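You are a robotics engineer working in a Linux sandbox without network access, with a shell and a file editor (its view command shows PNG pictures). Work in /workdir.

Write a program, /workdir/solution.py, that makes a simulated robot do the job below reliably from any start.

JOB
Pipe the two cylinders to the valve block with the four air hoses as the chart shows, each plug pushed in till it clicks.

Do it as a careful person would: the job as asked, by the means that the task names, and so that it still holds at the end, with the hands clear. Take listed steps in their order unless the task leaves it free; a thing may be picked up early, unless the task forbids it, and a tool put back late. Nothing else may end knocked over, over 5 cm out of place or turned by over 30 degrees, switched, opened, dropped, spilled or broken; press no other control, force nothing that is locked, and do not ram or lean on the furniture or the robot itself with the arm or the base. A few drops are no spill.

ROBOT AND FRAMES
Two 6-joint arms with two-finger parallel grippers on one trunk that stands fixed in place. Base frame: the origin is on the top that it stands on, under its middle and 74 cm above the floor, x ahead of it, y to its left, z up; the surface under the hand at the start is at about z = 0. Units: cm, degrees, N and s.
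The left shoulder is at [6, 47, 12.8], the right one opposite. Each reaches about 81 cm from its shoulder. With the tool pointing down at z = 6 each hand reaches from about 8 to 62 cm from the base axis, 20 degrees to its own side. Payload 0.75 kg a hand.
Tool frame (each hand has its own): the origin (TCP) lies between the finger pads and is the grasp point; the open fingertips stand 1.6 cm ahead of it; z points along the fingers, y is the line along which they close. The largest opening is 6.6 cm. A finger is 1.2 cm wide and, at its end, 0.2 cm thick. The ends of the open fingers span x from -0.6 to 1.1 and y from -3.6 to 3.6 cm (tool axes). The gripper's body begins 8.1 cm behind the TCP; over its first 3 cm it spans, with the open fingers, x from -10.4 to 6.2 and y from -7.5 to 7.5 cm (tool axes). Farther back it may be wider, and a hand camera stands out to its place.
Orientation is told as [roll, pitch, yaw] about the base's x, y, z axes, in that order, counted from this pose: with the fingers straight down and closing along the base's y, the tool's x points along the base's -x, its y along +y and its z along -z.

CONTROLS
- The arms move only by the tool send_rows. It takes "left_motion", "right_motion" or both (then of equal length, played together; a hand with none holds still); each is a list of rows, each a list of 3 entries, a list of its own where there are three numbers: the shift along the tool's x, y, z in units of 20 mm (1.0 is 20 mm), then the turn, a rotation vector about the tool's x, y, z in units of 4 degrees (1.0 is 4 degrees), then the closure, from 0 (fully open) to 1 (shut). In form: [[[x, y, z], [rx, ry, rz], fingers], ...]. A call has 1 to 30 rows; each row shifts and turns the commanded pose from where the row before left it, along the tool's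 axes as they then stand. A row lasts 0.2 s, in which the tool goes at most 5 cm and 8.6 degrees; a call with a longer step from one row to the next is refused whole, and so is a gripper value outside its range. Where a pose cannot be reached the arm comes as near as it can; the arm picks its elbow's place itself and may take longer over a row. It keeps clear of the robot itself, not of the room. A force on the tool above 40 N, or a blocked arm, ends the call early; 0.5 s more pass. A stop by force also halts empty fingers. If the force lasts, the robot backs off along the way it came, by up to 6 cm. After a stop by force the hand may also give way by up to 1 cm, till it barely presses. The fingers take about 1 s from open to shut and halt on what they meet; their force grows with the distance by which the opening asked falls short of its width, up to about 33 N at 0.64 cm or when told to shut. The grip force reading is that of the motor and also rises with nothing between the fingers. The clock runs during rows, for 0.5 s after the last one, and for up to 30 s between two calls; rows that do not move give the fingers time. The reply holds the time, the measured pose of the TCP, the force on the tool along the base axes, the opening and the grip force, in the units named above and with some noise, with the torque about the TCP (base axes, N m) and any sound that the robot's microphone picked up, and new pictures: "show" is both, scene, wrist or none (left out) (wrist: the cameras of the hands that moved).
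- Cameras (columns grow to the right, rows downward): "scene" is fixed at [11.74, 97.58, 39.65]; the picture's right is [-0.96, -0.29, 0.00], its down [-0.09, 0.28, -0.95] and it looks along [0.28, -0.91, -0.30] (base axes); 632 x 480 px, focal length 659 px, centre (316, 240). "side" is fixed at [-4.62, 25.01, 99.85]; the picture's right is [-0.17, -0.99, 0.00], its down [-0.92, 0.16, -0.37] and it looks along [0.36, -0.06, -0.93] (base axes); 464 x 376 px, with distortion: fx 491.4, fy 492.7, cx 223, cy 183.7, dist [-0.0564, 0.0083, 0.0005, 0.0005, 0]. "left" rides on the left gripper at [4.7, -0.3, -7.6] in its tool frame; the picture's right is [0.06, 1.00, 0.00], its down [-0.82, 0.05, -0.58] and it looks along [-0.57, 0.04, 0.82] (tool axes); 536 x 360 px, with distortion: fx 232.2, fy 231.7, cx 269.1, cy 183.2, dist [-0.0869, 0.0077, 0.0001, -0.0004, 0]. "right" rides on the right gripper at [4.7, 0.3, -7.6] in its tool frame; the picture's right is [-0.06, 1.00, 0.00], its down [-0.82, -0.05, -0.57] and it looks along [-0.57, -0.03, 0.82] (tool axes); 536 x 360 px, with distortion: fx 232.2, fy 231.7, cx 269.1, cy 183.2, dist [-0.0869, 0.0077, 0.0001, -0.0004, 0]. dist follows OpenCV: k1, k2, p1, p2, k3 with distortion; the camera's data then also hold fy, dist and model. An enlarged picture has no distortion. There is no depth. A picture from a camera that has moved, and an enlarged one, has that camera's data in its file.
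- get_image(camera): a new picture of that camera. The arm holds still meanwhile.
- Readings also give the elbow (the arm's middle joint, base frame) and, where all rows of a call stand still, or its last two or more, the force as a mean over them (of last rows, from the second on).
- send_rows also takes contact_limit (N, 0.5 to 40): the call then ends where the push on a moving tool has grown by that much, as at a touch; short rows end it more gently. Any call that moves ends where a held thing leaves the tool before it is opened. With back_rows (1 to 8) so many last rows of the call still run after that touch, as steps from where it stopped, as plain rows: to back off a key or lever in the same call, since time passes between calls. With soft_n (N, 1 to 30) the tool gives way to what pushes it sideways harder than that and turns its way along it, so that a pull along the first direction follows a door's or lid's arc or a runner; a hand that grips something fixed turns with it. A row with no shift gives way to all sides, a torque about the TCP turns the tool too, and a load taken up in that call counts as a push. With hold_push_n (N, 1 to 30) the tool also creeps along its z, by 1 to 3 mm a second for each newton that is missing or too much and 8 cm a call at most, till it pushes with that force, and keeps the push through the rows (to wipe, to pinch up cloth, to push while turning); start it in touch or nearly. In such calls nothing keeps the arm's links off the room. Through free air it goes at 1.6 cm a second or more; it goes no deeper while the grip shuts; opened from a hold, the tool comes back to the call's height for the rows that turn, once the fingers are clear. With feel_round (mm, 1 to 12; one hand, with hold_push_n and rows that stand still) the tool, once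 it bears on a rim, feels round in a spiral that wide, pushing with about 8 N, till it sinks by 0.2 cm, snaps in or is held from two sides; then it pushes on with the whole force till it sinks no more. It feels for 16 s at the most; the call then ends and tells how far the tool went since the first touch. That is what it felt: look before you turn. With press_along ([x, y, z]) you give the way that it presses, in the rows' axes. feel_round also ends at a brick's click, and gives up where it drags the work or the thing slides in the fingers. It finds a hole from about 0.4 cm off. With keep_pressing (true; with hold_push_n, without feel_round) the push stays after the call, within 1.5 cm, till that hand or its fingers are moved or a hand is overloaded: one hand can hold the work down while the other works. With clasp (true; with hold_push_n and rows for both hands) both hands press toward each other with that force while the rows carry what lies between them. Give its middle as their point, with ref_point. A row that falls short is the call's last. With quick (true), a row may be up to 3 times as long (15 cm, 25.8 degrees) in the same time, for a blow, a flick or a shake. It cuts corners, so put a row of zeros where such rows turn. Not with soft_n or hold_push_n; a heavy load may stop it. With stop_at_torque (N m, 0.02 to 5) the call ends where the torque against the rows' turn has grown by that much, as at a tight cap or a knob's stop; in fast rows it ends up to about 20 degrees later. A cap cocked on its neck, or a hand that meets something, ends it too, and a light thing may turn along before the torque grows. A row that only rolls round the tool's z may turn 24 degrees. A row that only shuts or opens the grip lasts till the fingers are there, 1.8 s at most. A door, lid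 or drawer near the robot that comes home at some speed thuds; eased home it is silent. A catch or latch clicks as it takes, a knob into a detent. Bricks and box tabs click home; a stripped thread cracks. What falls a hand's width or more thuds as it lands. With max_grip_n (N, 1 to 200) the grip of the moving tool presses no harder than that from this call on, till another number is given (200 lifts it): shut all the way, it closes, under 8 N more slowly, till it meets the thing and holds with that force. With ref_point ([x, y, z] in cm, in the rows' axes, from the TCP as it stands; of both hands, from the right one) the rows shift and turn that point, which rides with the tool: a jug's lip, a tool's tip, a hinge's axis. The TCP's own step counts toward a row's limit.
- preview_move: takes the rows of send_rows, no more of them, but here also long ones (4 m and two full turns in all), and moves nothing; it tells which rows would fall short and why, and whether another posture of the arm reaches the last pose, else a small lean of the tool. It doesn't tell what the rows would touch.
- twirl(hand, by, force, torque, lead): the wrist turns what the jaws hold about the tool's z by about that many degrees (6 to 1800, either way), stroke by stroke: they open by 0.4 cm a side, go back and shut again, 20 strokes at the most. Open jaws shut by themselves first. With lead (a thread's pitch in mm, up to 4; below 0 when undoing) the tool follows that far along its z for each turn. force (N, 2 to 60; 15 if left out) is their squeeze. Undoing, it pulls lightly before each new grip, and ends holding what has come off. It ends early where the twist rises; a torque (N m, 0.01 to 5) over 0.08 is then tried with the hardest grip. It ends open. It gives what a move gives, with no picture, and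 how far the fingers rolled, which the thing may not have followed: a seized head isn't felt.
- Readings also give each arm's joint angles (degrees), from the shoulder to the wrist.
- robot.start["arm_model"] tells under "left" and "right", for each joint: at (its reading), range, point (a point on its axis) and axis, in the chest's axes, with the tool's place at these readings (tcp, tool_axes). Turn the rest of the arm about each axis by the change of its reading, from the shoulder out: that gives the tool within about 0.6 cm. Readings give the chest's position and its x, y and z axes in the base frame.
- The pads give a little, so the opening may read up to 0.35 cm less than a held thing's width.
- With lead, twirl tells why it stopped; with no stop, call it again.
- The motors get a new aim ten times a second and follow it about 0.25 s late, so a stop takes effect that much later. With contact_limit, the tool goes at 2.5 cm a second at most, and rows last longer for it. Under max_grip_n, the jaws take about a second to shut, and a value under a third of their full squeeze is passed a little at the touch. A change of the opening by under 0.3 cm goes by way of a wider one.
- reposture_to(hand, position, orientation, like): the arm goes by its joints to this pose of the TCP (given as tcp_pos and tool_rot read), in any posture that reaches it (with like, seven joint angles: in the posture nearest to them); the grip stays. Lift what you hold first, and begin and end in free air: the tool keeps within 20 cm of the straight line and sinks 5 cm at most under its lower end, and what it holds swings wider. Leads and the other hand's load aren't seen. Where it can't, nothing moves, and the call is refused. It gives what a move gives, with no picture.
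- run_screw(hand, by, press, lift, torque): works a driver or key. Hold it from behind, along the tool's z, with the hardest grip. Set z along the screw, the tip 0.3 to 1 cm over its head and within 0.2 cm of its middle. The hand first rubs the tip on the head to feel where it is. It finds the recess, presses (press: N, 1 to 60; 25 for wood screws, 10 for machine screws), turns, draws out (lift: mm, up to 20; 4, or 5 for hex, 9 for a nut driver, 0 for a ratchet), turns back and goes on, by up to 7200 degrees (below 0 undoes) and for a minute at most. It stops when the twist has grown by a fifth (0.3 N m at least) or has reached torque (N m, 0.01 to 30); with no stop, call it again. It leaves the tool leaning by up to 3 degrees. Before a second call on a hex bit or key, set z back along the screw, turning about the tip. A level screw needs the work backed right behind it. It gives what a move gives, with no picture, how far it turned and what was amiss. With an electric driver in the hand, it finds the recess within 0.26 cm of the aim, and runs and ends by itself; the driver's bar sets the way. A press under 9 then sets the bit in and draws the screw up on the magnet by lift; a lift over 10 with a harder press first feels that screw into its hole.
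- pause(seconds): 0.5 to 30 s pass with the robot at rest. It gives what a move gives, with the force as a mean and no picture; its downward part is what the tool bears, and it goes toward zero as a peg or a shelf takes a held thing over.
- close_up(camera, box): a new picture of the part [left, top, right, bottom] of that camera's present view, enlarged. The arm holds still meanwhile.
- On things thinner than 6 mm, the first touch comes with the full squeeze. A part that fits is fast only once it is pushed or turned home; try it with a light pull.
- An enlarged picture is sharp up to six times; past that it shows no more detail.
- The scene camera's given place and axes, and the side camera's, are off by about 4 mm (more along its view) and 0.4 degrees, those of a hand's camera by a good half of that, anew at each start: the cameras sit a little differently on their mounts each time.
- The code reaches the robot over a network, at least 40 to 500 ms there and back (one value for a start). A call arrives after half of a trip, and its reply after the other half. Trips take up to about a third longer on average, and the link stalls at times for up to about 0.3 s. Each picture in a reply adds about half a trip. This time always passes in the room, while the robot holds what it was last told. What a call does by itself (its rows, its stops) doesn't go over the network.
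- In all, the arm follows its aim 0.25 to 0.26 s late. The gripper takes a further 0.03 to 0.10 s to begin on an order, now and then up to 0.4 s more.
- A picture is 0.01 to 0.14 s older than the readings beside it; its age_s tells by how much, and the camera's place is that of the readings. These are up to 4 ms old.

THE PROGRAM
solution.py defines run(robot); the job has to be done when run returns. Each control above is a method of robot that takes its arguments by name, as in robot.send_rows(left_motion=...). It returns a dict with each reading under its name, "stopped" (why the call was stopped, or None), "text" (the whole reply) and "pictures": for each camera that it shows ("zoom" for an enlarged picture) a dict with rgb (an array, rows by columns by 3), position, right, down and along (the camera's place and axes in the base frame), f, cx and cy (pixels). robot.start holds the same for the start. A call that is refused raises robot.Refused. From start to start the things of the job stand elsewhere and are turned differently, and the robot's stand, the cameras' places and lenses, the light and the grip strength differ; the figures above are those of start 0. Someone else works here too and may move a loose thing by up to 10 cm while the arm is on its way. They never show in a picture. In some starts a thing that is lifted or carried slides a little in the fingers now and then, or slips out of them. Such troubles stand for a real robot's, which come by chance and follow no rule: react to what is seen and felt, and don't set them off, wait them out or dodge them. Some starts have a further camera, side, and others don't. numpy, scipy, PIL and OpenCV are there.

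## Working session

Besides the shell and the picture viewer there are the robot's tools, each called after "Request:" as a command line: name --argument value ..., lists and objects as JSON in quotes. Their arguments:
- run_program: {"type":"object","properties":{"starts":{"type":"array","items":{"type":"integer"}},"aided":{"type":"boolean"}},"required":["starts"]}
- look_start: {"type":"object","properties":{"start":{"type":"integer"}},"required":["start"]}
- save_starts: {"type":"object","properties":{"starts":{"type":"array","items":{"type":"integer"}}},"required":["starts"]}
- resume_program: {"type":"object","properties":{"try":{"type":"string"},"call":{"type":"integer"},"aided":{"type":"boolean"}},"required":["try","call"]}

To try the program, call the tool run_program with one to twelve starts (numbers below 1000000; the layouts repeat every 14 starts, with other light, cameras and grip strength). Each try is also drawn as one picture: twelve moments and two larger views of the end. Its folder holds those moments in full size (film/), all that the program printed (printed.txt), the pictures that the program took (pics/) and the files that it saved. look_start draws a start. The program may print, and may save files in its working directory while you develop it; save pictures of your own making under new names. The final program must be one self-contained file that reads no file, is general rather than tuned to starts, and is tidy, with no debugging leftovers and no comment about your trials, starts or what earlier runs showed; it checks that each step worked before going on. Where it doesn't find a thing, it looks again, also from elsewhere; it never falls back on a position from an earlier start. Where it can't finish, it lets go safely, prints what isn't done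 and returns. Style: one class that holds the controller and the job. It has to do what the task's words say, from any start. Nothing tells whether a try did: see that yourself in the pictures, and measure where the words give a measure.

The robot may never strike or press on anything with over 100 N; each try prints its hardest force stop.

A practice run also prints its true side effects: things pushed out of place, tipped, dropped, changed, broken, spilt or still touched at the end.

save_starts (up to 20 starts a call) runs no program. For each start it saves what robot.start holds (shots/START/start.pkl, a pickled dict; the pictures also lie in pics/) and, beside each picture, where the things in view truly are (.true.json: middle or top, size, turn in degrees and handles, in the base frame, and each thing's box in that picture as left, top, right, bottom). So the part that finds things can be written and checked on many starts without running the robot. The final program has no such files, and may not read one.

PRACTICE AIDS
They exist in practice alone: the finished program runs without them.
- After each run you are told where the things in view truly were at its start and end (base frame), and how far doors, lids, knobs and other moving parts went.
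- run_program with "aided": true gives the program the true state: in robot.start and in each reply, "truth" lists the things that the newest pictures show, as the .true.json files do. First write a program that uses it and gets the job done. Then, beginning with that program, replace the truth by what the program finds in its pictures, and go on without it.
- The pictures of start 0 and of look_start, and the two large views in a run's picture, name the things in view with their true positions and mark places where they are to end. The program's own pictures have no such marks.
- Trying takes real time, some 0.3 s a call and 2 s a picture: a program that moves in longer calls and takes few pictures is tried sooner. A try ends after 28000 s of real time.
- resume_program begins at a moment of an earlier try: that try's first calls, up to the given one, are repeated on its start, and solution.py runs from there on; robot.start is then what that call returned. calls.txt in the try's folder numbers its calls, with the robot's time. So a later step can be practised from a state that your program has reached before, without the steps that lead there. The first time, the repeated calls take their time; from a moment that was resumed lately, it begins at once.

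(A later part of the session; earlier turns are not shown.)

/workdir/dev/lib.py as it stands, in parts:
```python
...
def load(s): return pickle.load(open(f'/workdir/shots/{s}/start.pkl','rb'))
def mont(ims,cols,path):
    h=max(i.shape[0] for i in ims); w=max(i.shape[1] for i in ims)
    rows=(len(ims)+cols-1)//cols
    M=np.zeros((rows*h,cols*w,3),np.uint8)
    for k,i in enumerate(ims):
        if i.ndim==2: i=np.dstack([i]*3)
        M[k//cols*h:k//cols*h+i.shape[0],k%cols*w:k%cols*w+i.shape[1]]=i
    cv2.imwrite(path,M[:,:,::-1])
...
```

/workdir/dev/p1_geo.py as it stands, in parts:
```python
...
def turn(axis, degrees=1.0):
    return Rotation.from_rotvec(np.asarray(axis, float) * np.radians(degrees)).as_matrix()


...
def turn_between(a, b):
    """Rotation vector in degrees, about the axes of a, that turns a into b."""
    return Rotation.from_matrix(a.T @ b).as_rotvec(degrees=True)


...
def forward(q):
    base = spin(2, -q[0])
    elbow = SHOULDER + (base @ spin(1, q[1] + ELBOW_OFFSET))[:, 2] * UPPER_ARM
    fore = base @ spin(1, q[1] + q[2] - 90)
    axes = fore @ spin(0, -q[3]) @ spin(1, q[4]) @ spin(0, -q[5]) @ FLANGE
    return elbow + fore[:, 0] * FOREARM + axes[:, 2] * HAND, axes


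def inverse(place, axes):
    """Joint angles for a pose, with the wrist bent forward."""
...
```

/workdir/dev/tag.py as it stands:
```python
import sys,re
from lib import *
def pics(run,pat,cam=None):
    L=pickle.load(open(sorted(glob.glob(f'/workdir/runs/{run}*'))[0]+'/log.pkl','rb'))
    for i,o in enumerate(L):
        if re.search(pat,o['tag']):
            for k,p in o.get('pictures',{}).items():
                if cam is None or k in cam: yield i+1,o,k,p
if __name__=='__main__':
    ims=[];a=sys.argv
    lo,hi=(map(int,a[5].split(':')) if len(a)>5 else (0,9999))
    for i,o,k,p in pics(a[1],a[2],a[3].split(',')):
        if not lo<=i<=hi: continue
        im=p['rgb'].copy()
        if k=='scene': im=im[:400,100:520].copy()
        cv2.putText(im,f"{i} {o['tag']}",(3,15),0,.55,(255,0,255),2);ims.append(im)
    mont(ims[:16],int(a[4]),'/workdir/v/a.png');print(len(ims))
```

Request:
run_program --starts '[7]' --aided true

```text
start 7: the program ran to its end; ended at 2152 s after 1916 calls; force stops 0; side effects: none; picture: runs/014_start7/film.png
truly, at the start (base frame, cm): blue air hose middle [48.4, 15.0, 0.3]; blue hose plug middle [48.5, 36.0, 0.6], turned -180.0 degrees; blue hose plug middle [48.5, -6.0, 0.6], turned 0.0 degrees; yellow air hose middle [41.0, 15.4, 0.3]; yellow hose plug middle [41.0, 36.4, 0.6], turned 0.0 degrees; yellow hose plug middle [40.8, -5.6, 0.6], turned 180.0 degrees; red air hose middle [51.8, 15.0, 0.3]; red hose plug middle [51.7, 36.0, 0.6], turned 0.0 degrees; red hose plug middle [51.7, -6.0, 0.6], turned 180.0 degrees; black air hose middle [44.9, 19.3, 0.3]; black hose plug middle [44.8, 40.3, 0.7], turned -180.0 degrees; black hose plug middle [45.1, -1.7, 0.7], turned 0.0 degrees; red fuse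 middle [30.8, -22.8, 1.9], turned -90.0 degrees; plug-in relay middle [36.8, -22.8, 2.0], turned -90.0 degrees; terminal plug middle [24.8, -26.0, 1.7], turned -90.0 degrees; yellow fuse middle [30.8, -27.6, 1.9], turned -90.0 degrees
truly, at the end (base frame, cm): blue air hose middle [38.9, 26.7, 1.6]; blue hose plug middle [33.2, 28.1, 2.5], turned 175.0 degrees; blue hose plug middle [40.3, 35.4, 1.4], turned -177.0 degrees; yellow air hose middle [40.9, 43.3, 0.4]; yellow hose plug middle [47.2, 52.7, 0.8], turned -158.0 degrees; yellow hose plug middle [48.4, 33.1, 0.7], turned -28.0 degrees; red air hose middle [32.2, 31.6, 2.0]; red hose plug middle [43.0, 40.6, 0.7], turned -123.0 degrees; red hose plug middle [19.7, 35.2, 0.7], turned 144.0 degrees; black air hose middle [42.2, 8.3, 0.4]; black hose plug middle [50.4, 26.4, 0.8], turned -68.0 degrees; black hose plug middle [35.2, -9.3, 0.7], turned 107.0 degrees; power converter middle [30.8, -37.2, 1.8], turned -90.0 degrees; terminal plug middle [24.8, -34.0, 1.7], turned -90.0 degrees; logic card middle [30.8, -32.4, 2.3], turned -90.0 degrees; plug-in relay middle [36.8, -37.2, 2.0], turned -90.0 degrees
.1]), 2)  
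    > held [ 0.1   0.   -0.07] 51.2 -1.4 0.54
    > port [ 0.03 -0.79 -0.35] 0.93 tip [-0.75  0.66  0.49] tilt [ -1.39  -0.36 -56.98]
1891 creep<insert 2124.7 [ 5.76 16.77  8.72] F [1.1, -1.1, -3.9] w 1.17  
1892 PIC sight_port<insert ('blue', array([ 5.6, 16.1,  8. ]), 2)  
    > held [ 0.07  0.01 -0.02] 48.7 -1.4 0.52
    > port [-0.04 -0.71 -0.35] 0.93 tip [0.13 0.02 1.34] tilt [  0.56  -2.83 -56.93]
1893 creep<insert 2126.2 [ 5.75 16.74  8.18] F [-3.4, 0.8, 0.4] w 1.17  
1894 PIC sight_port<insert ('blue', array([ 5.6, 16. ,  7.4]), 2)  
    > held [ 0.11  0.01 -0.09] 51.1 -1.5 0.56
    > port [-0.03 -0.69 -0.33] 0.9 tip [0.08 0.14 0.79] tilt [ -0.11  -0.41 -57.  ]
1895 creep<insert 2127.7 [ 5.92 16.6   7.91] F [-4.1, 0.4, 0.2] w 1.17  
1896 creep<insert 2128.6 [ 5.92 16.55  7.89] F [1.5, -0.1, -0.6] w 1.17  
1897 creep<insert 2129.6 [ 5.77 16.53  7.82] F [4.2, 0.2, -2.2] w 1.17  
1898 creep<insert 2130.4 [ 5.56 16.54  7.72] F [5.3, -0.4, -2.3] w 1.17  
1899 creep<insert 2131.3 [ 5.61 16.64  7.76] F [0.9, -1.0, -3.5] w 1.17  
1900 creep<insert 2132.2 [ 5.67 16.66  7.79] F [-4.2, -0.1, 1.5] w 1.17  
    > aim [-0.06  0.06  0.39]
1901 push<insert 2133.1 [ 5.68 16.65  7.51] F [-3.9, 0.7, 0.6] w 1.17  
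1902 push<insert 2134.0 [ 5.88 16.57  7.48] F [-7.0, 2.2, 7.0] w 1.17  
1903 push<insert 2134.9 [ 5.92 16.58  7.45] F [-4.4, 1.8, 13.7] w 1.17  
1904 push<insert 2135.8 [ 5.98 16.56  7.41] F [-10.9, 4.8, 18.1] w 1.17  
    > RESULT LID DOWN rim [ 0.14 -0.08  0.03]
1905 ease<insert 2136.8 [ 5.17 16.96  8.23] F [4.1, -0.6, -2.1] w 1.17  
1906 ease<insert 2137.7 [ 5.3  16.97  7.94] F [-3.9, 0.0, -0.3] w 1.17  
1907 PIC sight_port<insert ('blue', array([ 5.1, 16.3,  7.2]), 2)  
    > held [ 0.1   0.01 -0.08] 50.8 -1.6 0.63
    > port [ 0.01 -0.75 -0.34] 0.93 tip [-0.47  0.4   0.56] tilt [ -1.08  -0.76 -56.98]
1908 creep<insert 2139.2 [ 5.59 16.59  8.87] F [0.7, 0.5, -3.1] w 1.17  
    > TROUBLE the plug did not click into LID DOWN
1909 let_go<run 2140.2 [ 5.65 16.61  8.89] F [1.1, -0.2, -3.7] w 2.97  
1910 let_go<run 2141.3 [ 5.65 16.56 14.78] F [0.8, 0.2, -4.0] w 2.97  
1911 run<go 2146.2 [-0.93  7.94 25.73] F [-2.2, 2.7, -3.2] w 6.58  
1912 PIC run<go ('blue', array([ 4.9, 13.1,  2.5]), 46)  
1913 run<go 2148.8 [-9.91  6.15 24.11] F [0.6, -3.3, 2.0] w 6.58  
1914 PIC run<go ('blue', array([ 4.9, 13.1,  2.5]), 46)  
1915 run<go 2151.8 [ 8.23 -0.   23.46] F [-4.2, 3.9, -3.6] w 6.58  
1916 PIC run<go ('blue', array([ 4.9, 13.1,  2.5]), 46)  
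DONE {} 0
```

```bash
cd /workdir; cut -c1-200 runs/014_start7/printed.txt | head -150
```

```text
1 run<go 3.6 [14.51 19.81 22.98] F [0.0, 0.1, 0.8] w 6.58  
2 find_plate<run 6.3 [-0.89  1.9  29.58] F [-0.4, 3.0, -1.5] w 6.58  
3 PIC find_plate<run ('yellow', array([17.7, 21.4,  0.6]), 90)  
4 find_plate<run 7.9 [ 4.96  1.96 29.93] F [-3.5, 4.1, -3.7] w 6.58  
5 PIC find_plate<run ('yellow', array([17.7, 21.4,  0.6]), 90)  
    > ports 7 0.23 [-0.1  -0.08 -2.42  0.06 -0.02 -0.    0.   -0.02 -0.01 -0.01  0.   29.87 15.24 -1.39]
6 find_plate<run 10.4 [ 2.86  8.73 20.25] F [-0.2, -1.1, 0.4] w 6.58  
7 PIC find_plate<run ('yellow', array([12.7, 21.4,  0.6]), 90)  
    > ports 5 0.2 [-0.01 -0.01 -0.79  1.32  2.24  0.04 -0.02 -0.17 -0.02 -0.1  -0.01 28.33 15.35  0.51]
8 find_plate<run 12.8 [ 2.96 -5.81 19.73] F [-3.3, 7.0, -2.9] w 6.58  
9 PIC find_plate<run ('black', array([ 16.8, -16.7,   0.7]), 90)  
    > ports 7 0.2 [ 0.42 -0.35 -0.51  1.16  1.95  0.4   0.05 -0.25  0.06 -0.2  -0.02 28.01 14.98  0.14]
10 find_plate<run 15.7 [ 2.95  1.09 19.72] F [3.6, -2.8, 1.2] w 6.58  
11 PIC find_plate<run ('black', array([ 16.8, -16.7,   0.7]), 90)  
    > ports 6 0.21 [ 0.31  0.19 -0.59  0.71  2.08  0.54  0.26 -0.37  0.16 -0.23 -0.04 27.94 15.13  0.22]
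12 find_plate<run 18.8 [ 5.05  4.03 22.15] F [-4.7, 2.9, -3.1] w 6.58  
13 PIC find_plate<run ('yellow', array([12.7, 21.4,  0.6]), 90)  
    > ports 6 0.22 [ 0.33  0.15 -0.64  0.63  2.09  0.56  0.31 -0.36  0.09 -0.17 -0.05 27.96 15.17  0.22]
14 find_plate<run 22.5 [-4.99  9.14 23.02] F [1.1, -5.3, 1.5] w 6.58  
15 PIC find_plate<run ('yellow', array([12.7, 21.4,  0.6]), 90)  
    > ports 5 0.27 [ 0.39  0.07 -0.73  0.59  2.06  0.49  0.32 -0.38  0.1  -0.11 -0.05 28.09 15.16  0.2 ]
16 find_plate<run 24.6 [-12.05  10.08  28.85] F [0.0, 0.1, -2.6] w 6.58  
17 PIC find_plate<run ('yellow', array([12.7, 21.4,  0.6]), 90)  
    > ports 5 0.31 [ 0.4   0.06 -0.73  0.57  2.04  0.47  0.33 -0.38  0.15 -0.09 -0.05 28.11 15.15  0.19]
    > calibrated 7 0.3 [ 0.38  0.07 -0.73  0.55  2.12  0.49  0.36 -0.37  0.16 -0.09  0.03 28.1  15.15  0.2 ]
18 read_chart<run 27.7 [ 2.    3.06 23.99] F [0.2, -0.8, 2.6] w 6.58  
19 PIC read_chart<run ('yellow', array([12.7, 21.4,  0.6]), 90)  
    > chart [-2.05 -0.75  4.  ] 0.29
20 read_chart<run 29.8 [ 4.04  8.06 22.11] F [0.9, -3.8, 0.6] w 6.58  
21 PIC read_chart<run ('yellow', array([12.7, 21.4,  0.6]), 90)  
    > chart [-2.25 -0.55  5.2 ] 0.17
22 read_chart<run 32.1 [ 5.92 -0.1  25.64] F [-1.4, 4.2, -1.6] w 6.58  
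23 PIC read_chart<run ('black', array([ 16.8, -16.7,   0.7]), 90)  
    > chart [-1.85 -0.55  2.4 ] 0.26
24 read_chart<run 34.9 [-0.03 13.94 26.21] F [0.9, -2.3, 2.0] w 6.58  
25 PIC read_chart<run ('yellow', array([12.7, 21.4,  0.6]), 90)  
    > chart [-2.45 -0.2   4.8 ] 0.36
26 fetch<connect 38.8 [13.08 18.94 28.54] F [-5.0, 1.6, -3.7] w 6.58  
27 PIC fetch<connect ('yellow', array([12.7, 21.4,  0.6]), 90)  
    > plug 0.98 [16.42 25.2   0.65] 88 0.0
    > plug 0.68 [ 16.75 -17.2    0.65] 72 7.0
    > plug 0.51 [ 3.07 53.09  0.65] -104 0.0
28 close_in<fetch 43.6 [16.31 24.42  8.74] F [1.2, -0.3, 0.9] w 6.58  
29 PIC close_in<fetch ('black', array([16.5, 25.3,  0.7]), 90)  
    > near 0.89 [44.76 40.5   0.65] [0.03 1.   0.  ]
30 PIC measure_lying<close_in ('black', array([16.5, 25.3,  0.7]), 90)  
    > lying [44.53 40.43  0.42] [-0.01  1.   -0.  ] 0.56
    > grasp 0.0 0 60
31 take<fetch 46.6 [16.58 24.33  3.75] F [0.9, -0.4, 1.8] w 2.04  
32 PIC measure_lying<take ('black', array([16.5, 25.3,  0.7]), 90)  
    > lying [44.57 40.44  0.42] [-0.01  1.   -0.  ] 0.55
33 creep<take 47.9 [16.48 24.57  3.05] F [-3.4, 1.2, 1.2] w 2.04  
34 creep<take 48.9 [16.7  24.48  2.99] F [-4.7, 1.7, 0.0] w 2.04  
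35 creep<take 49.8 [16.69 24.4   3.01] F [2.2, -2.2, -0.6] w 2.04  
36 take<fetch 50.7 [16.54 24.47  2.32] F [-3.0, 1.8, -0.2] w 2.04  
37 take<fetch 51.6 [16.52 24.44  1.5 ] F [-4.0, 2.0, 1.2] w 2.04  
38 take<fetch 52.5 [16.53 24.43  1.48] F [-4.5, 1.3, 0.1] w 2.04  
    > down [-0.06 -0.03 -0.19]
39 take<fetch 53.6 [16.57 24.44  1.49] F [-3.3, 1.1, 2.0] w 1.17  
40 take<fetch 54.9 [16.72 24.45  7.84] F [0.1, -0.2, -2.7] w 1.17  
41 PIC check_hold<take ('black', array([16.6, 25.3,  7. ]), 90)  
    > held [0.11 0.   0.14] 59.2 -0.2 0.51
    > entry LIFT DOWN (0.3078198122644208, -30)
42 insert<connect 63.0 [15.7  20.63 34.88] F [1.1, -0.3, 1.1] w 1.18  
43 insert<connect 68.2 [  2.93 -14.76  16.47] F [1.6, -6.5, -1.5] w 1.17  
44 PIC check_hold<insert ('black', array([  3.6, -15.3,  15.7]), 1)  
    > held [ 0.13 -0.01  0.19] 56.7 -0.7 0.41
    > entry LIFT DOWN (0.06773553306785696, -25)
45 insert<connect 70.2 [  4.38 -16.     9.81] F [-1.6, 3.1, 0.1] w 1.17  
46 PIC sight_port<insert ('black', array([  5.2, -16.5,   8.9]), 4)  
    > held [ 0.1  -0.01  0.25] 55.5 -0.9 0.4
    > port [ 0.88 -0.3  -0.4 ] 0.8 tip [-1.02  0.28  2.38] tilt [  1.02  -0.67 -56.99]
47 creep<insert 71.7 [  5.21 -16.26   8.67] F [-1.7, 4.0, 1.3] w 1.17  
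48 creep<insert 72.6 [  5.52 -16.29   8.13] F [-1.7, 5.1, 1.0] w 1.17  
49 PIC sight_port<insert ('black', array([  6.3, -16.7,   7.3]), 4)  
    > held [ 0.11 -0.01  0.23] 55.8 -0.9 0.42
    > port [ 0.84 -0.31 -0.35] 0.9 tip [0.13 0.09 0.65] tilt [  0.53   0.56 -56.99]
50 creep<insert 74.1 [  5.56 -16.48   7.97] F [-1.7, 4.9, 0.9] w 1.17  
51 creep<insert 75.0 [  5.59 -16.46   7.99] F [0.8, -0.5, -1.4] w 1.17  
52 creep<insert 75.9 [  5.51 -16.48   7.96] F [1.0, -2.1, -1.4] w 1.17  
53 creep<insert 76.8 [  5.34 -16.39   7.74] F [1.1, -3.9, -0.9] w 1.17  
54 creep<insert 77.8 [  5.32 -16.35   7.69] F [-0.5, -0.1, -2.0] w 1.17  
55 creep<insert 78.6 [  5.34 -16.37   7.74] F [-0.3, 0.1, -2.7] w 1.17  
    > aim [-0.06  0.04  0.25]
56 push<insert 79.6 [  5.35 -16.44   7.81] F [-1.4, 5.0, 0.5] w 1.17  
57 push<insert 80.5 [  5.42 -16.5    7.66] F [-2.5, 4.3, 2.2] w 1.17  
58 push<insert 81.4 [  5.42 -16.52   7.65] F [-2.5, 2.6, 5.1] w 1.17  
59 push<insert 82.3 [  5.48 -16.66   7.63] F [-3.1, 7.6, 7.2] w 1.17  
    > RESULT LIFT DOWN rim [ 0.1  -0.24  0.15]
60 ease<insert 83.2 [  5.26 -16.23   7.61] F [2.0, -6.3, -0.7] w 1.17  
61 ease<insert 84.1 [  5.3  -16.41   7.66] F [-1.8, 3.7, 1.8] w 1.17  
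62 PIC sight_port<insert ('black', array([  6.1, -16.8,   6.8]), 6)  
    > held [ 0.1  -0.    0.23] 57.7 -0.4 0.43
    > port [ 0.87 -0.29 -0.32] 0.65 tip [-0.18  0.03  0.14] tilt [ -1.02   2.27 -56.95]
63 creep<insert 85.6 [  5.46 -16.39   8.31] F [0.7, -4.9, -1.6] w 1.17  
64 PIC sight_port<insert ('black', array([  6.2, -16.8,   7.4]), 6)  
    > held [ 0.12 -0.    0.21] 59.3 -0.3 0.43
    > port [ 0.78 -0.27 -0.34] 0.94 tip [0.01 0.05 0.82] tilt [ -2.14   2.58 -56.9 ]
    > entry LIFT DOWN (0.17954255056239446, -30)
65 insert<connect 87.3 [  5.41 -16.26   8.78] F [2.3, -6.2, -2.5] w 1.19  
66 creep<insert 88.2 [  5.3  -16.25   8.58] F [-0.4, 1.5, 1.2] w 1.19  
67 creep<insert 89.1 [  5.47 -16.18   8.3 ] F [-0.5, 0.0, 2.2] w 1.19  
68 PIC sight_port<insert ('black', array([  6.2, -16.7,   7.3]), 3)  
    > held [ 0.1  -0.    0.23] 57.6 -0.2 0.45
    > port [ 0.79 -0.34 -0.38] 0.96 tip [0.15 0.04 0.91] tilt [  1.21  -0.82 -56.98]
69 creep<insert 90.4 [  5.42 -16.05   7.62] F [-1.2, 2.8, 2.3] w 1.19  
70 creep<insert 91.3 [  5.39 -16.1    7.67] F [-0.5, 1.3, -1.5] w 1.19  
71 creep<insert 92.3 [  5.24 -16.29   7.77] F [0.0, 2.1, -1.3] w 1.19  
72 creep<insert 93.2 [  5.27 -16.42   7.92] F [-0.5, 0.5, -1.5] w 1.19  
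73 creep<insert 94.1 [  5.32 -16.35   7.89] F [-0.5, -1.4, -0.6] w 1.19  
74 creep<insert 95.0 [  5.32 -16.32   7.86] F [0.3, -4.1, -0.5] w 1.19  
    > aim [-0.02 -0.08  0.46]
75 push<insert 95.9 [  5.42 -16.25   7.63] F [-1.3, 0.0, 1.7] w 1.19  
76 push<insert 96.8 [  5.42 -16.26   7.62] F [-1.0, 1.9, 4.8] w 1.19  
77 push<insert 97.7 [  5.44 -16.3    7.63] F [-2.1, 2.2, 6.8] w 1.19  
78 push<insert 98.6 [  5.45 -16.33   7.62] F [-3.5, 6.3, 9.4] w 1.19  
    > RESULT LIFT DOWN rim [ 0.12 -0.07  0.22]
79 ease<insert 99.5 [  5.2  -15.83   7.61] F [2.9, -6.4, 1.7] w 1.19  
80 ease<insert 100.4 [  5.27 -16.02   7.58] F [-2.1, 6.1, 3.8] w 1.19  
81 ease<insert 101.3 [  5.11 -15.89   7.56] F [1.6, -6.1, -1.2] w 1.19  
82 ease<insert 102.2 [  5.15 -16.01   7.52] F [-2.8, 3.6, 1.5] w 1.19  
83 PIC sight_port<insert ('black', array([  5.9, -16.5,   6.7]), 5)  
    > held [ 0.12 -0.    0.19] 60.6 0.0 0.45
    > port [ 0.83 -0.4  -0.25] 0.78 tip [-0.38  0.4  -0.01] tilt [ -1.52   1.83 -56.95]
84 creep<insert 103.6 [  5.31 -16.21   8.02] F [0.2, -0.7, -3.5] w 1.19  
85 creep<insert 104.6 [  5.62 -16.27   8.94] F [-0.1, -1.9, -2.9] w 1.19  
86 PIC sight_port<insert ('black', array([  6.4, -16.8,   8.2]), 3)  
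    > held [0.1  0.   0.24] 58.8 0.0 0.44
    > port [ 0.78 -0.34 -0.29] 0.92 tip [ 0.29 -0.07  1.47] tilt [  0.52  -0.84 -56.99]
87 creep<insert 106.0 [  5.52 -16.32   8.95] F [-0.8, -0.9, 1.3] w 1.19  
88 creep<insert 106.9 [  5.41 -16.15   8.21] F [-1.0, -0.2, 1.0] w 1.19  
89 PIC sight_port<insert ('black', array([  6.1, -16.7,   7.3]), 4)  
    > held [ 0.09 -0.    0.24] 58.1 0.0 0.45
    > port [ 0.8  -0.35 -0.28] 0.96 tip [0.07 0.1  0.72] tilt [  0.85  -0.31 -56.99]
90 creep<insert 108.4 [  5.35 -16.09   7.69] F [-1.0, 4.6, 0.8] w 1.19  
91 creep<insert 109.3 [  5.37 -16.33   7.89] F [-1.9, 3.7, 0.7] w 1.19  
92 creep<insert 110.2 [  5.33 -16.26   7.81] F [0.8, -1.0, -1.4] w 1.19  
    > aim [-0.02  0.01  0.31]
93 push<insert 111.1 [  5.37 -16.38   7.66] F [-0.5, 2.0, 1.7] w 1.19  
94 push<insert 112.0 [  5.34 -16.37   7.58] F [0.2, 0.5, 4.8] w 1.19  
95 push<insert 112.9 [  5.35 -16.39   7.57] F [-1.8, 2.2, 6.6] w 1.19  
96 push<insert 113.9 [  5.37 -16.42   7.56] F [-3.4, 7.2, 8.6] w 1.19  
    > RESULT LIFT DOWN rim [ 0.04 -0.14  0.07]
97 ease<insert 114.8 [  4.95 -16.03   7.53] F [3.5, -10.2, -0.5] w 1.2  
98 ease<insert 115.7 [  5.23 -16.3    7.51] F [-3.1, 9.7, 3.9] w 1.2  
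99 ease<insert 116.7 [  4.93 -16.03   7.56] F [3.6, -10.5, -2.0] w 1.16  
100 ease<insert 117.6 [  5.11 -16.53   7.58] F [-1.1, 5.5, 1.5] w 1.15  
101 PIC sight_port<insert ('black', array([  5.8, -17.1,   6.8]), 1)  
    > held [ 0.14 -0.01  0.09] 56.9 -0.4 0.42
    > port [ 1.1  -0.52 -0.33] 0.68 tip [-0.64 -0.05  0.17] tilt [  1.58  -0.53 -56.98]
```

```bash
cd /workdir/dev; cat > fits.py <<'EOF'
import sys,re
from lib import *
a=sys.argv;F=pickle.load(open(sorted(glob.glob(f'/workdir/runs/{a[1]}*'))[0]+'/fits.pkl','rb'))
lo,hi=map(int,a[3].split(':'));crop=len(a)>5
ims=[cv2.imdecode(j,1)[...,::-1] for i,k,j in F if re.search(a[2],k) and lo<=i<=hi]
if crop: ims=[np.vstack([im[:20,:200],im[:,168:368]]) for im in ims]
print(len(ims));mont(ims[:int(a[4])*(3 if not crop else 3)],int(a[4]),'/workdir/v/a.png')
EOF
python fits.py 014 'lying|port' 0:130 3
```

```text
15
```

View /workdir/v/a.png

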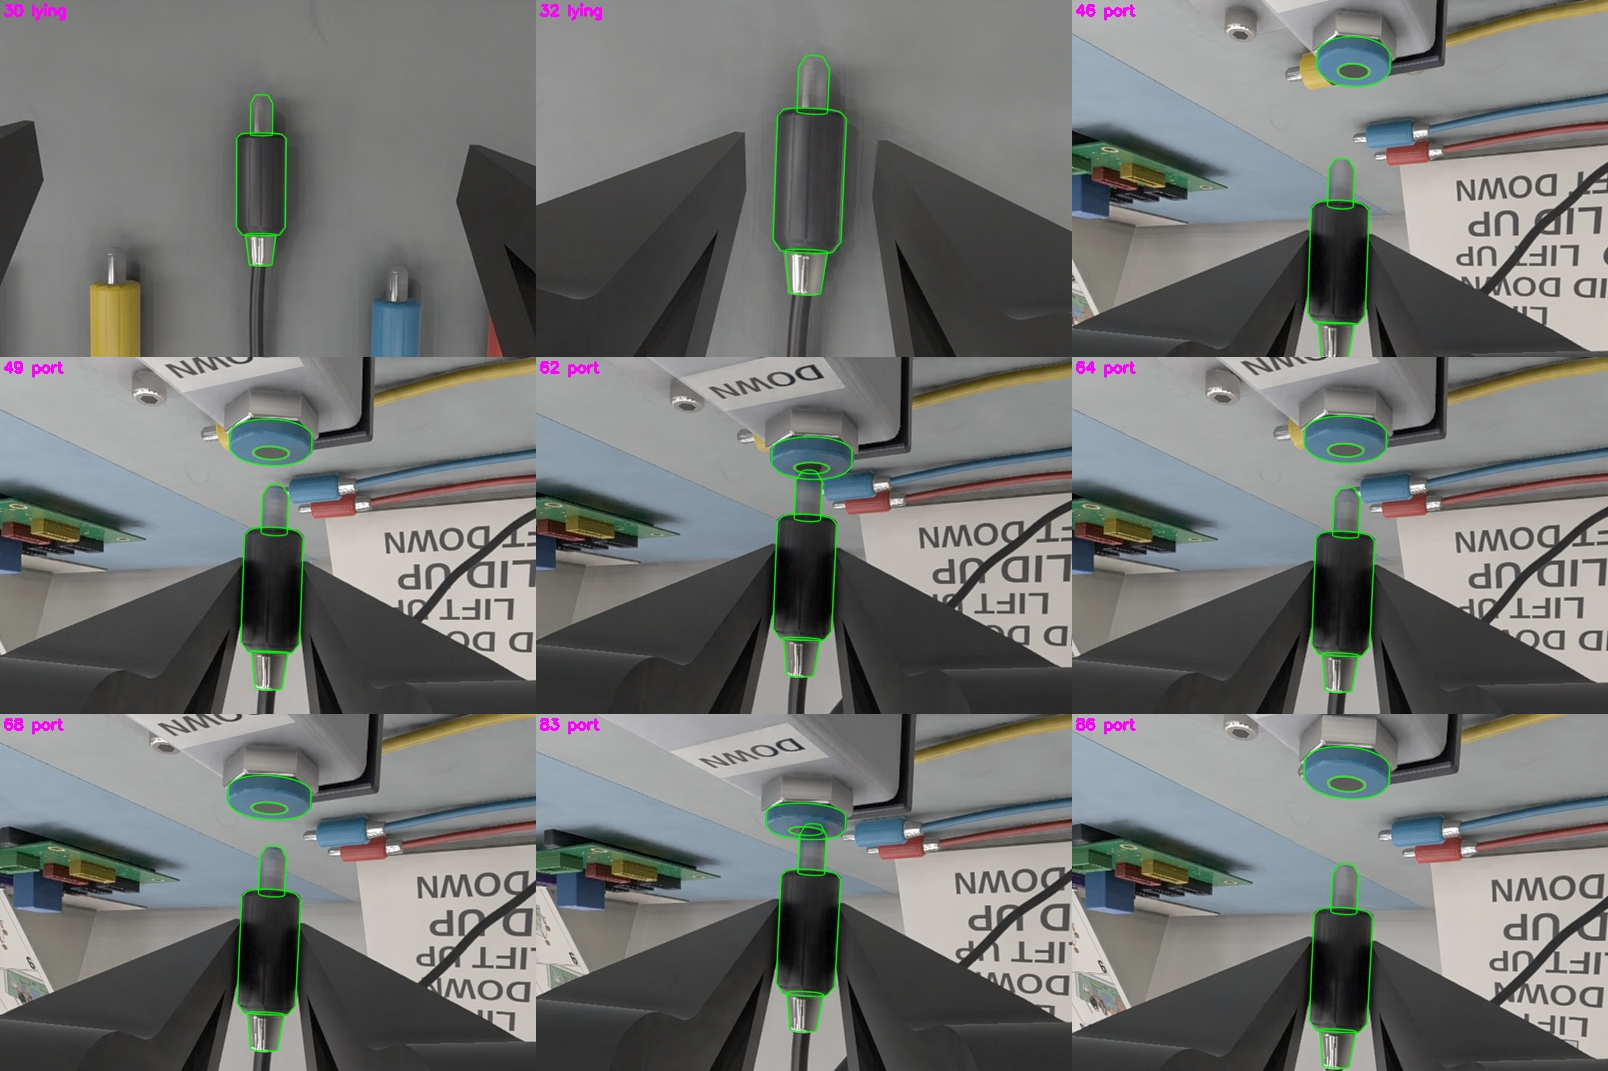

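```bash
cd /workdir/dev; cat > servo1.py <<'EOF'
from p3_arm import *
import pickle,sys
np.set_printoptions(precision=2,suppress=True,linewidth=200,floatmode='fixed')
def rd(o):
    return np.array(o['left_tcp_pos']),Rotation.from_euler('xyz',o['left_tool_rot'],degrees=True).as_matrix()@FINGERS_DOWN
def jac(q):
    p,R=forward(q);J=[]
    for d in np.eye(6)*.01:
        p2,R2=forward(q+d);J.append(np.r_[(p2-p)/100,R@np.radians(turn_between(R,R2))]/np.radians(.01))
    return np.array(J)
def table(run):
    L=pickle.load(open(f'/workdir/runs/{run}/log.pkl','rb'));C=None;out=[]
    for i,o in enumerate(L):
        if o['call']!='send_rows': continue
        if C is None: C=rd(o)
        for d,r,g in o['args'].get('left_motion',[]): C=(C[0]+C[1]@d*2,C[1]@turn(r,4))
        q=inverse(*rd(o));tau=jac(q)@np.r_[o['left_ft_force'],o['left_wrist_torque']]
        out.append(dict(i=i+1,tag=o['tag'],q=q,c=inverse(*C),tau=tau,n=len(o['args'].get('left_motion',[])),F=np.array(o['left_ft_force']),ja=np.array(o['left_joint angles'])[[0,1,3,4,5,6]]))
    return out
if __name__=='__main__':
    T=table('014_start7');pickle.dump(T,open('/tmp/T.pkl','wb'))
    for a,b in zip(T,T[1:]):
        if 44<b['i']<100: print(b['i'],b['tag'][:6],'dc',b['c']-a['c'],'dq',b['q']-a['q'],'e',b['c']-b['q'],'tau',b['tau'])
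EOF
python servo1.py
```

```text
45 insert dc [-1.35 11.44 -3.77 -3.33 -0.22  9.64] dq [-1.14  9.88 -2.74 -3.37 -0.58  9.43] e [-0.11 -0.06 -0.95  0.83 -0.45 -0.51] tau [-0.12  0.07  0.95  0.28  0.40  0.02]
47 creep< dc [-0.69  2.40 -1.62  0.05  0.02 -0.05] dq [-0.80  2.24 -1.47 -0.31 -0.16  0.04] e [-0.00  0.11 -1.10  1.20 -0.28 -0.60] tau [-0.37 -0.49  0.80  0.21  0.63  0.01]
48 creep< dc [-0.24  0.88 -0.50  0.02  0.00 -0.02] dq [-0.37  0.85 -0.51  0.19 -0.15 -0.22] e [ 0.12  0.14 -1.09  1.03 -0.12 -0.39] tau [-0.68 -0.25  1.24  0.26  0.84 -0.03]
50 creep< dc [ 0.16  0.33 -0.13  0.01  0.00 -0.01] dq [ 0.01  0.47 -0.52  0.21  0.02 -0.25] e [ 0.27  0.00 -0.70  0.82 -0.14 -0.14] tau [-0.47 -0.26  1.15  0.31  0.56  0.01]
51 creep< dc [ 0.13 -0.99  0.47 -0.02 -0.00  0.02] dq [-0.03 -0.03  0.06 -0.17 -0.02  0.47] e [ 0.44 -0.96 -0.29  0.97 -0.12 -0.60] tau [-0.22  0.73  0.29  0.14 -0.14  0.04]
52 creep< dc [ 0.17 -0.11  0.34 -0.00  0.00 -0.00] dq [ 0.12  0.06 -0.15  0.45  0.19 -0.74] e [ 0.49 -1.13  0.20  0.52 -0.31  0.14] tau [ 0.18  0.64 -0.18 -0.07 -0.38 -0.03]
53 creep< dc [ 0.09 -0.09  0.26 -0.00  0.00 -0.00] dq [ 0.13 -0.01  0.48 -0.39 -0.13  0.66] e [ 0.45 -1.21 -0.02  0.91 -0.19 -0.52] tau [ 0.56  0.29 -0.85 -0.14 -0.63  0.04]
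54 creep< dc [-0.22 -0.14 -0.35  0.00 -0.00 -0.00] dq [ 0.03  0.02 -0.13  0.62  0.17 -0.83] e [ 0.20 -1.37 -0.25  0.29 -0.36  0.31] tau [ 0.24  1.09  0.72  0.29 -0.17  0.04]
55 creep< dc [-0.08 -0.09 -0.28  0.00 -0.00  0.00] dq [-0.04 -0.05  0.09 -0.40 -0.13  0.44] e [ 0.16 -1.41 -0.62  0.69 -0.23 -0.13] tau [ 0.16  1.45  0.98  0.27 -0.18 -0.01]
56 push<i dc [-0.04  1.47 -0.26  0.02  0.00 -0.02] dq [ 0.00  0.01 -0.18  0.16 -0.00 -0.39] e [ 0.12  0.04 -0.70  0.56 -0.23  0.24] tau [-0.65 -0.06  1.28  0.31  0.63  0.01]
57 push<i dc [-0.05  0.38 -0.11  0.01  0.00 -0.01] dq [-0.03  0.32 -0.15 -0.32  0.02  0.46] e [ 0.10  0.11 -0.65  0.89 -0.25 -0.23] tau [-0.05 -0.92  0.66  0.20  0.61  0.02]
58 push<i dc [ 0.00  0.25  0.59  0.00 -0.00 -0.01] dq [-0.00  0.02 -0.01 -0.06 -0.05 -0.12] e [ 0.11  0.33 -0.05  0.95 -0.20 -0.11] tau [ 0.43 -2.61 -0.87 -0.25  0.48  0.00]
59 push<i dc [-0.00  0.38 -0.64 -0.00  0.00  0.00] dq [ 0.05  0.33 -0.46  0.04  0.26 -0.30] e [ 0.05  0.37 -0.23  0.91 -0.46  0.19] tau [-0.54 -3.50 -0.17 -0.09  1.17  0.00]
60 ease<i dc [ 0.24 -2.66  1.82 -0.03 -0.01  0.03] dq [ 0.11 -0.68  1.21 -0.38 -0.01  0.85] e [ 0.18 -1.61  0.38  1.26 -0.46 -0.63] tau [ 0.77 -0.01 -1.73 -0.45 -0.85  0.01]
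61 ease<i dc [ 0.00  1.80 -1.67 -0.02  0.00  0.04] dq [ 0.01  0.20 -0.43  0.12  0.01  0.01] e [ 0.18 -0.01 -0.86  1.12 -0.46 -0.60] tau [-0.12 -0.76  0.55  0.14  0.47 -0.01]
63 creep< dc [-0.30 -2.34  0.67 -0.03 -0.01  0.04] dq [-0.13 -0.62 -0.17  0.30  0.19 -0.54] e [ 0.01 -1.73 -0.03  0.80 -0.66 -0.03] tau [ 0.96  0.72 -0.77 -0.18 -0.72 -0.04]
65 insert dc [ -1.16  -2.24   5.38 -12.38  -5.31   9.53] dq [ -1.16  -2.32   5.04 -11.45  -5.19   9.03] e [ 0.00 -1.66  0.31 -0.14 -0.78  0.47] tau [ 0.47  1.09 -1.00 -0.20 -0.61  0.04]
66 creep< dc [ 0.02  1.70 -0.03 -0.01  0.01  0.00] dq [-0.05 -0.01  0.44 -0.81 -0.53  0.47] e [ 0.07  0.06 -0.16  0.66 -0.24  0.00] tau [-0.22 -0.58  0.02 -0.03  0.26 -0.03]
67 creep< dc [-0.16  0.54 -0.18  0.00 -0.00 -0.00] dq [-0.18  0.36  0.05 -0.58  0.03  0.61] e [ 0.09  0.24 -0.40  1.24 -0.27 -0.61] tau [ 0.14 -1.20 -0.76 -0.09  0.14  0.08]
69 creep< dc [ 0.30  0.56 -0.06  0.00 -0.00 -0.00] dq [ 0.02  0.62  0.08  0.32  0.02 -0.25] e [ 0.38  0.18 -0.54  0.93 -0.29 -0.36] tau [-0.12 -1.10  0.06 -0.03  0.33 -0.03]
70 creep< dc [ 0.13 -0.98 -0.24 -0.01  0.00  0.01] dq [ 0.06 -0.01 -0.03 -0.12  0.04 -0.05] e [ 0.45 -0.79 -0.75  1.03 -0.33 -0.30] tau [-0.14  0.88  0.95  0.18  0.08 -0.05]
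71 creep< dc [ 0.10 -0.02 -0.19 -0.00  0.00 -0.00] dq [ 0.17 -0.02 -0.36  0.85 -0.12 -0.84] e [ 0.38 -0.79 -0.57  0.18 -0.21  0.53] tau [-0.55  0.79  1.05  0.24  0.18 -0.00]
72 creep< dc [-0.25 -0.02 -0.22  0.00 -0.00  0.00] dq [ 0.04  0.04 -0.16 -0.49  0.10  0.69] e [ 0.09 -0.85 -0.63  0.67 -0.31 -0.15] tau [ 0.07  0.84  0.72  0.20 -0.06  0.02]
73 creep< dc [-0.12 -0.04  0.67  0.00 -0.00  0.00] dq [-0.08 -0.03  0.06  0.10 -0.03 -0.37] e [ 0.05 -0.86 -0.02  0.57 -0.28  0.22] tau [ 0.58  0.29 -0.11 -0.06 -0.22 -0.04]
74 creep< dc [-0.05 -0.01  0.15  0.00 -0.00  0.00] dq [-0.02 -0.01  0.09 -0.13 -0.03  0.20] e [ 0.02 -0.87  0.05  0.71 -0.25  0.02] tau [ 0.86  0.07 -1.00 -0.16 -0.46  0.07]
75 push<i dc [-0.03  1.29  0.03  0.00 -0.00  0.00] dq [-0.17  0.21  0.06 -0.15 -0.17  0.01] e [ 0.17  0.22  0.02  0.85 -0.09  0.01] tau [ 0.49 -0.91 -0.50 -0.10  0.12  0.02]
76 push<i dc [ 0.15  0.33 -0.02  0.00 -0.00 -0.00] dq [ 0.04  0.06 -0.08  0.12  0.12 -0.09] e [ 0.28  0.48  0.08  0.74 -0.21  0.10] tau [-0.06 -2.49 -1.09 -0.29  0.50 -0.03]
77 push<i dc [ 0.08  0.32 -0.01  0.00 -0.00 -0.00] dq [-0.03  0.03  0.07 -0.61 -0.09  0.40] e [ 0.39  0.77 -0.00  1.35 -0.13 -0.30] tau [ 0.49 -3.50 -1.59 -0.39  0.39 -0.02]
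78 push<i dc [-0.00  0.38 -0.56 -0.00  0.00  0.00] dq [ 0.02  0.07 -0.10  0.07  0.06 -0.22] e [ 0.37  1.07 -0.46  1.28 -0.18 -0.08] tau [ 0.08 -4.72 -1.27 -0.38  0.95 -0.07]
79 ease<i dc [ 0.12 -2.77  2.02 -0.04  0.00  0.03] dq [ 0.12 -0.79  1.07  0.61  0.10 -0.36] e [ 0.37 -0.91  0.50  0.64 -0.28  0.32] tau [ 0.42 -1.31 -2.72 -0.65 -0.46  0.03]
80 ease<i dc [-0.26  1.63 -1.69 -0.01  0.00  0.02] dq [-0.02  0.32 -0.36 -0.35 -0.03  0.27] e [ 0.13  0.40 -0.83  0.98 -0.25  0.07] tau [-0.77 -1.70  0.58  0.21  0.90  0.04]
81 ease<i dc [ 0.00 -2.11  1.75 -0.05 -0.00  0.06] dq [ 0.11 -0.27  0.44 -0.05 -0.03  0.46] e [ 0.02 -1.44  0.48  0.97 -0.22 -0.33] tau [ 0.98  0.27 -1.50 -0.36 -0.80  0.02]
82 ease<i dc [ 0.03  1.81 -1.59 -0.03  0.00  0.04] dq [ 0.01  0.25 -0.26 -0.13  0.05  0.10] e [ 0.04  0.13 -0.85  1.07 -0.27 -0.40] tau [ 0.30 -0.58  0.74  0.19  0.29  0.00]
84 creep< dc [-0.26 -1.92 -0.59 -0.04  0.01  0.04] dq [-0.13 -0.24 -0.59  0.61 -0.09 -0.60] e [-0.10 -1.54 -0.85  0.43 -0.17  0.25] tau [ 0.18  1.86  1.05  0.22 -0.38 -0.03]
85 creep< dc [-0.14 -0.70 -0.15 -0.02 -0.00  0.02] dq [-0.26 -0.75 -0.14 -0.71  0.10  0.81] e [ 0.03 -1.50 -0.86  1.12 -0.27 -0.54] tau [ 0.44  1.52  0.56  0.21 -0.36  0.05]
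87 creep< dc [ 0.36  1.59  0.76  0.02 -0.00 -0.03] dq [ 0.15  0.01  0.02 -0.15  0.12  0.38] e [ 0.23  0.08 -0.13  1.29 -0.39 -0.94] tau [ 0.74 -0.75 -0.67 -0.10 -0.32  0.06]
88 creep< dc [ 0.16  0.65  0.24 -0.01 -0.00  0.01] dq [ 0.06  0.56  0.25  0.34  0.00 -0.53] e [ 0.34  0.17 -0.14  0.95 -0.40 -0.41] tau [ 0.44 -0.54 -0.33 -0.10  0.06 -0.01]
90 creep< dc [ 0.10  0.48 -0.73  0.00  0.00  0.00] dq [ 0.02  0.49 -0.09  0.68 -0.06 -0.72] e [ 0.41  0.16 -0.78  0.26 -0.33  0.31] tau [-0.82 -0.19  1.11  0.23  0.63 -0.04]
91 creep< dc [ 0.05 -0.02 -0.31 -0.00  0.00  0.00] dq [ 0.10  0.12 -0.29 -0.78  0.13  0.94] e [ 0.36  0.02 -0.81  1.05 -0.46 -0.63] tau [-0.21 -0.21  0.92  0.27  0.42  0.04]
92 creep< dc [-0.01 -0.97  0.72 -0.01 -0.00  0.01] dq [ 0.02 -0.03  0.04  0.53 -0.00 -0.80] e [ 0.33 -0.92 -0.12  0.51 -0.46  0.18] tau [-0.16  0.70  0.15  0.02 -0.05 -0.01]
93 push<i dc [-0.00  1.41 -0.69  0.01  0.00 -0.01] dq [-0.01  0.35 -0.11 -0.75 -0.04  0.80] e [ 0.34  0.14 -0.70  1.26 -0.42 -0.63] tau [-0.46 -0.81  0.00  0.04  0.48  0.03]
94 push<i dc [-0.01  0.21  0.70  0.00 -0.00 -0.00] dq [ 0.02  0.05  0.04  0.00 -0.03 -0.26] e [ 0.32  0.30 -0.05  1.26 -0.39 -0.38] tau [-0.15 -2.72 -1.74 -0.49  0.41 -0.00]
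95 push<i dc [-0.12  0.26  0.08 -0.00 -0.00  0.00] dq [-0.02  0.03  0.04 -0.35 -0.05  0.27] e [ 0.21  0.53 -0.01  1.60 -0.34 -0.64] tau [ 0.27 -3.37 -1.51 -0.33  0.48 -0.00]
96 push<i dc [-0.00  0.38 -0.64 -0.00  0.00  0.00] dq [ 0.02  0.10 -0.13  0.10  0.11 -0.40] e [ 0.19  0.81 -0.52  1.51 -0.44 -0.24] tau [-0.23 -4.21 -0.70 -0.21  1.03 -0.06]
97 ease<i dc [ 0.26 -2.77  2.10 -0.03 -0.01  0.03] dq [ 0.26 -0.81  1.22  0.12 -0.14  0.56] e [ 0.19 -1.15  0.37  1.35 -0.31 -0.76] tau [ 0.99 -0.50 -3.24 -0.76 -0.81  0.10]
98 ease<i dc [-0.02  2.27 -2.35 -0.04  0.01  0.06] dq [-0.20  0.57 -0.96  0.53 -0.02 -0.92] e [ 0.38  0.54 -1.02  0.78 -0.28  0.21] tau [-1.10 -1.47  1.74  0.36  1.13 -0.09]
99 ease<i dc [-0.01 -2.53  2.40 -0.08 -0.01  0.09] dq [ 0.22 -0.62  0.90 -0.18  0.02  0.48] e [ 0.15 -1.37  0.47  0.88 -0.31 -0.17] tau [ 1.02  0.32 -2.78 -0.65 -0.95  0.09]
```

```bash
cd /workdir/dev; python tag.py 014 '^read_chart' zoom 2; grep -c . ../runs/014_start7/printed.txt; grep -E 'TROUBLE|RESULT' ../runs/014_start7/printed.txt | cut -c1-90 | awk '{print $2,$3,$4,$5,$6,$7,$8,$9}' | cut -d'[' -f1 | uniq -c | head -70; ls -la ../runs/014_start7/*.pkl
```

```text
4
2877
      4 RESULT LIFT DOWN rim 
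      1 TROUBLE the plug did not click into LIFT
      2 RESULT LIFT DOWN rim 
      1 RESULT LIFT DOWN stuck 
      1 RESULT LIFT DOWN rim 
      1 TROUBLE the plug did not click into LIFT
      1 TROUBLE no loose black plug was found within
      4 RESULT LIFT UP rim 
      1 TROUBLE the plug did not click into LIFT
      3 RESULT LIFT UP rim 
      1 RESULT LIFT UP stuck 
      1 TROUBLE the plug did not click into LIFT
      4 RESULT LIFT UP rim 
      1 TROUBLE the plug did not click into LIFT
      1 TROUBLE no loose black plug was found within
      2 TROUBLE the plug is out of reach 
      2 RESULT 1 rim 
      2 RESULT 1 stuck 
      1 TROUBLE the plug did not click into 1
      4 RESULT 1 rim 
      1 TROUBLE the plug did not click into 1
      1 RESULT 1 rim 
      3 RESULT 1 stuck 
      1 TROUBLE the plug did not click into 1
      3 RESULT 3 rim 
      1 RESULT 3 stuck 
      1 TROUBLE the plug did not click into 3
      1 TROUBLE the plug sits too awkwardly in the
      1 RESULT 3 stuck 
      3 RESULT 3 rim 
      1 TROUBLE the plug did not click into 3
      3 RESULT 2 rim 
      1 RESULT 2 stuck 
      1 TROUBLE the plug did not click into 2
      4 RESULT 2 rim 
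      1 TROUBLE the plug did not click into 2
      1 RESULT 2 rim 
      1 RESULT 2 stuck 
      1 RESULT 2 rim 
      1 RESULT 2 stuck 
      1 TROUBLE the plug did not click into 2
      3 RESULT LID UP stuck 
      1 RESULT LID UP rim 
      1 TROUBLE the plug did not click into LID
      3 RESULT LID UP stuck 
      1 RESULT LID UP rim 
      1 TROUBLE the plug did not click into LID
      2 RESULT LID UP rim 
      2 RESULT LID UP stuck 
      1 TROUBLE the plug did not click into LID
      1 RESULT LID DOWN stuck 
      1 RESULT LID DOWN rim 
      2 RESULT LID DOWN stuck 
      1 TROUBLE the plug did not click into LID
      4 RESULT LID DOWN rim 
      1 TROUBLE the plug did not click into LID
      4 RESULT LID DOWN rim 
      1 TROUBLE the plug did not click into LID
-rw-r--r-- 1 agent agent  29296855 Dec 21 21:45 ../runs/014_start7/fits.pkl
-rw-r--r-- 1 agent agent 232081304 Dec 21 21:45 ../runs/014_start7/log.pkl
```

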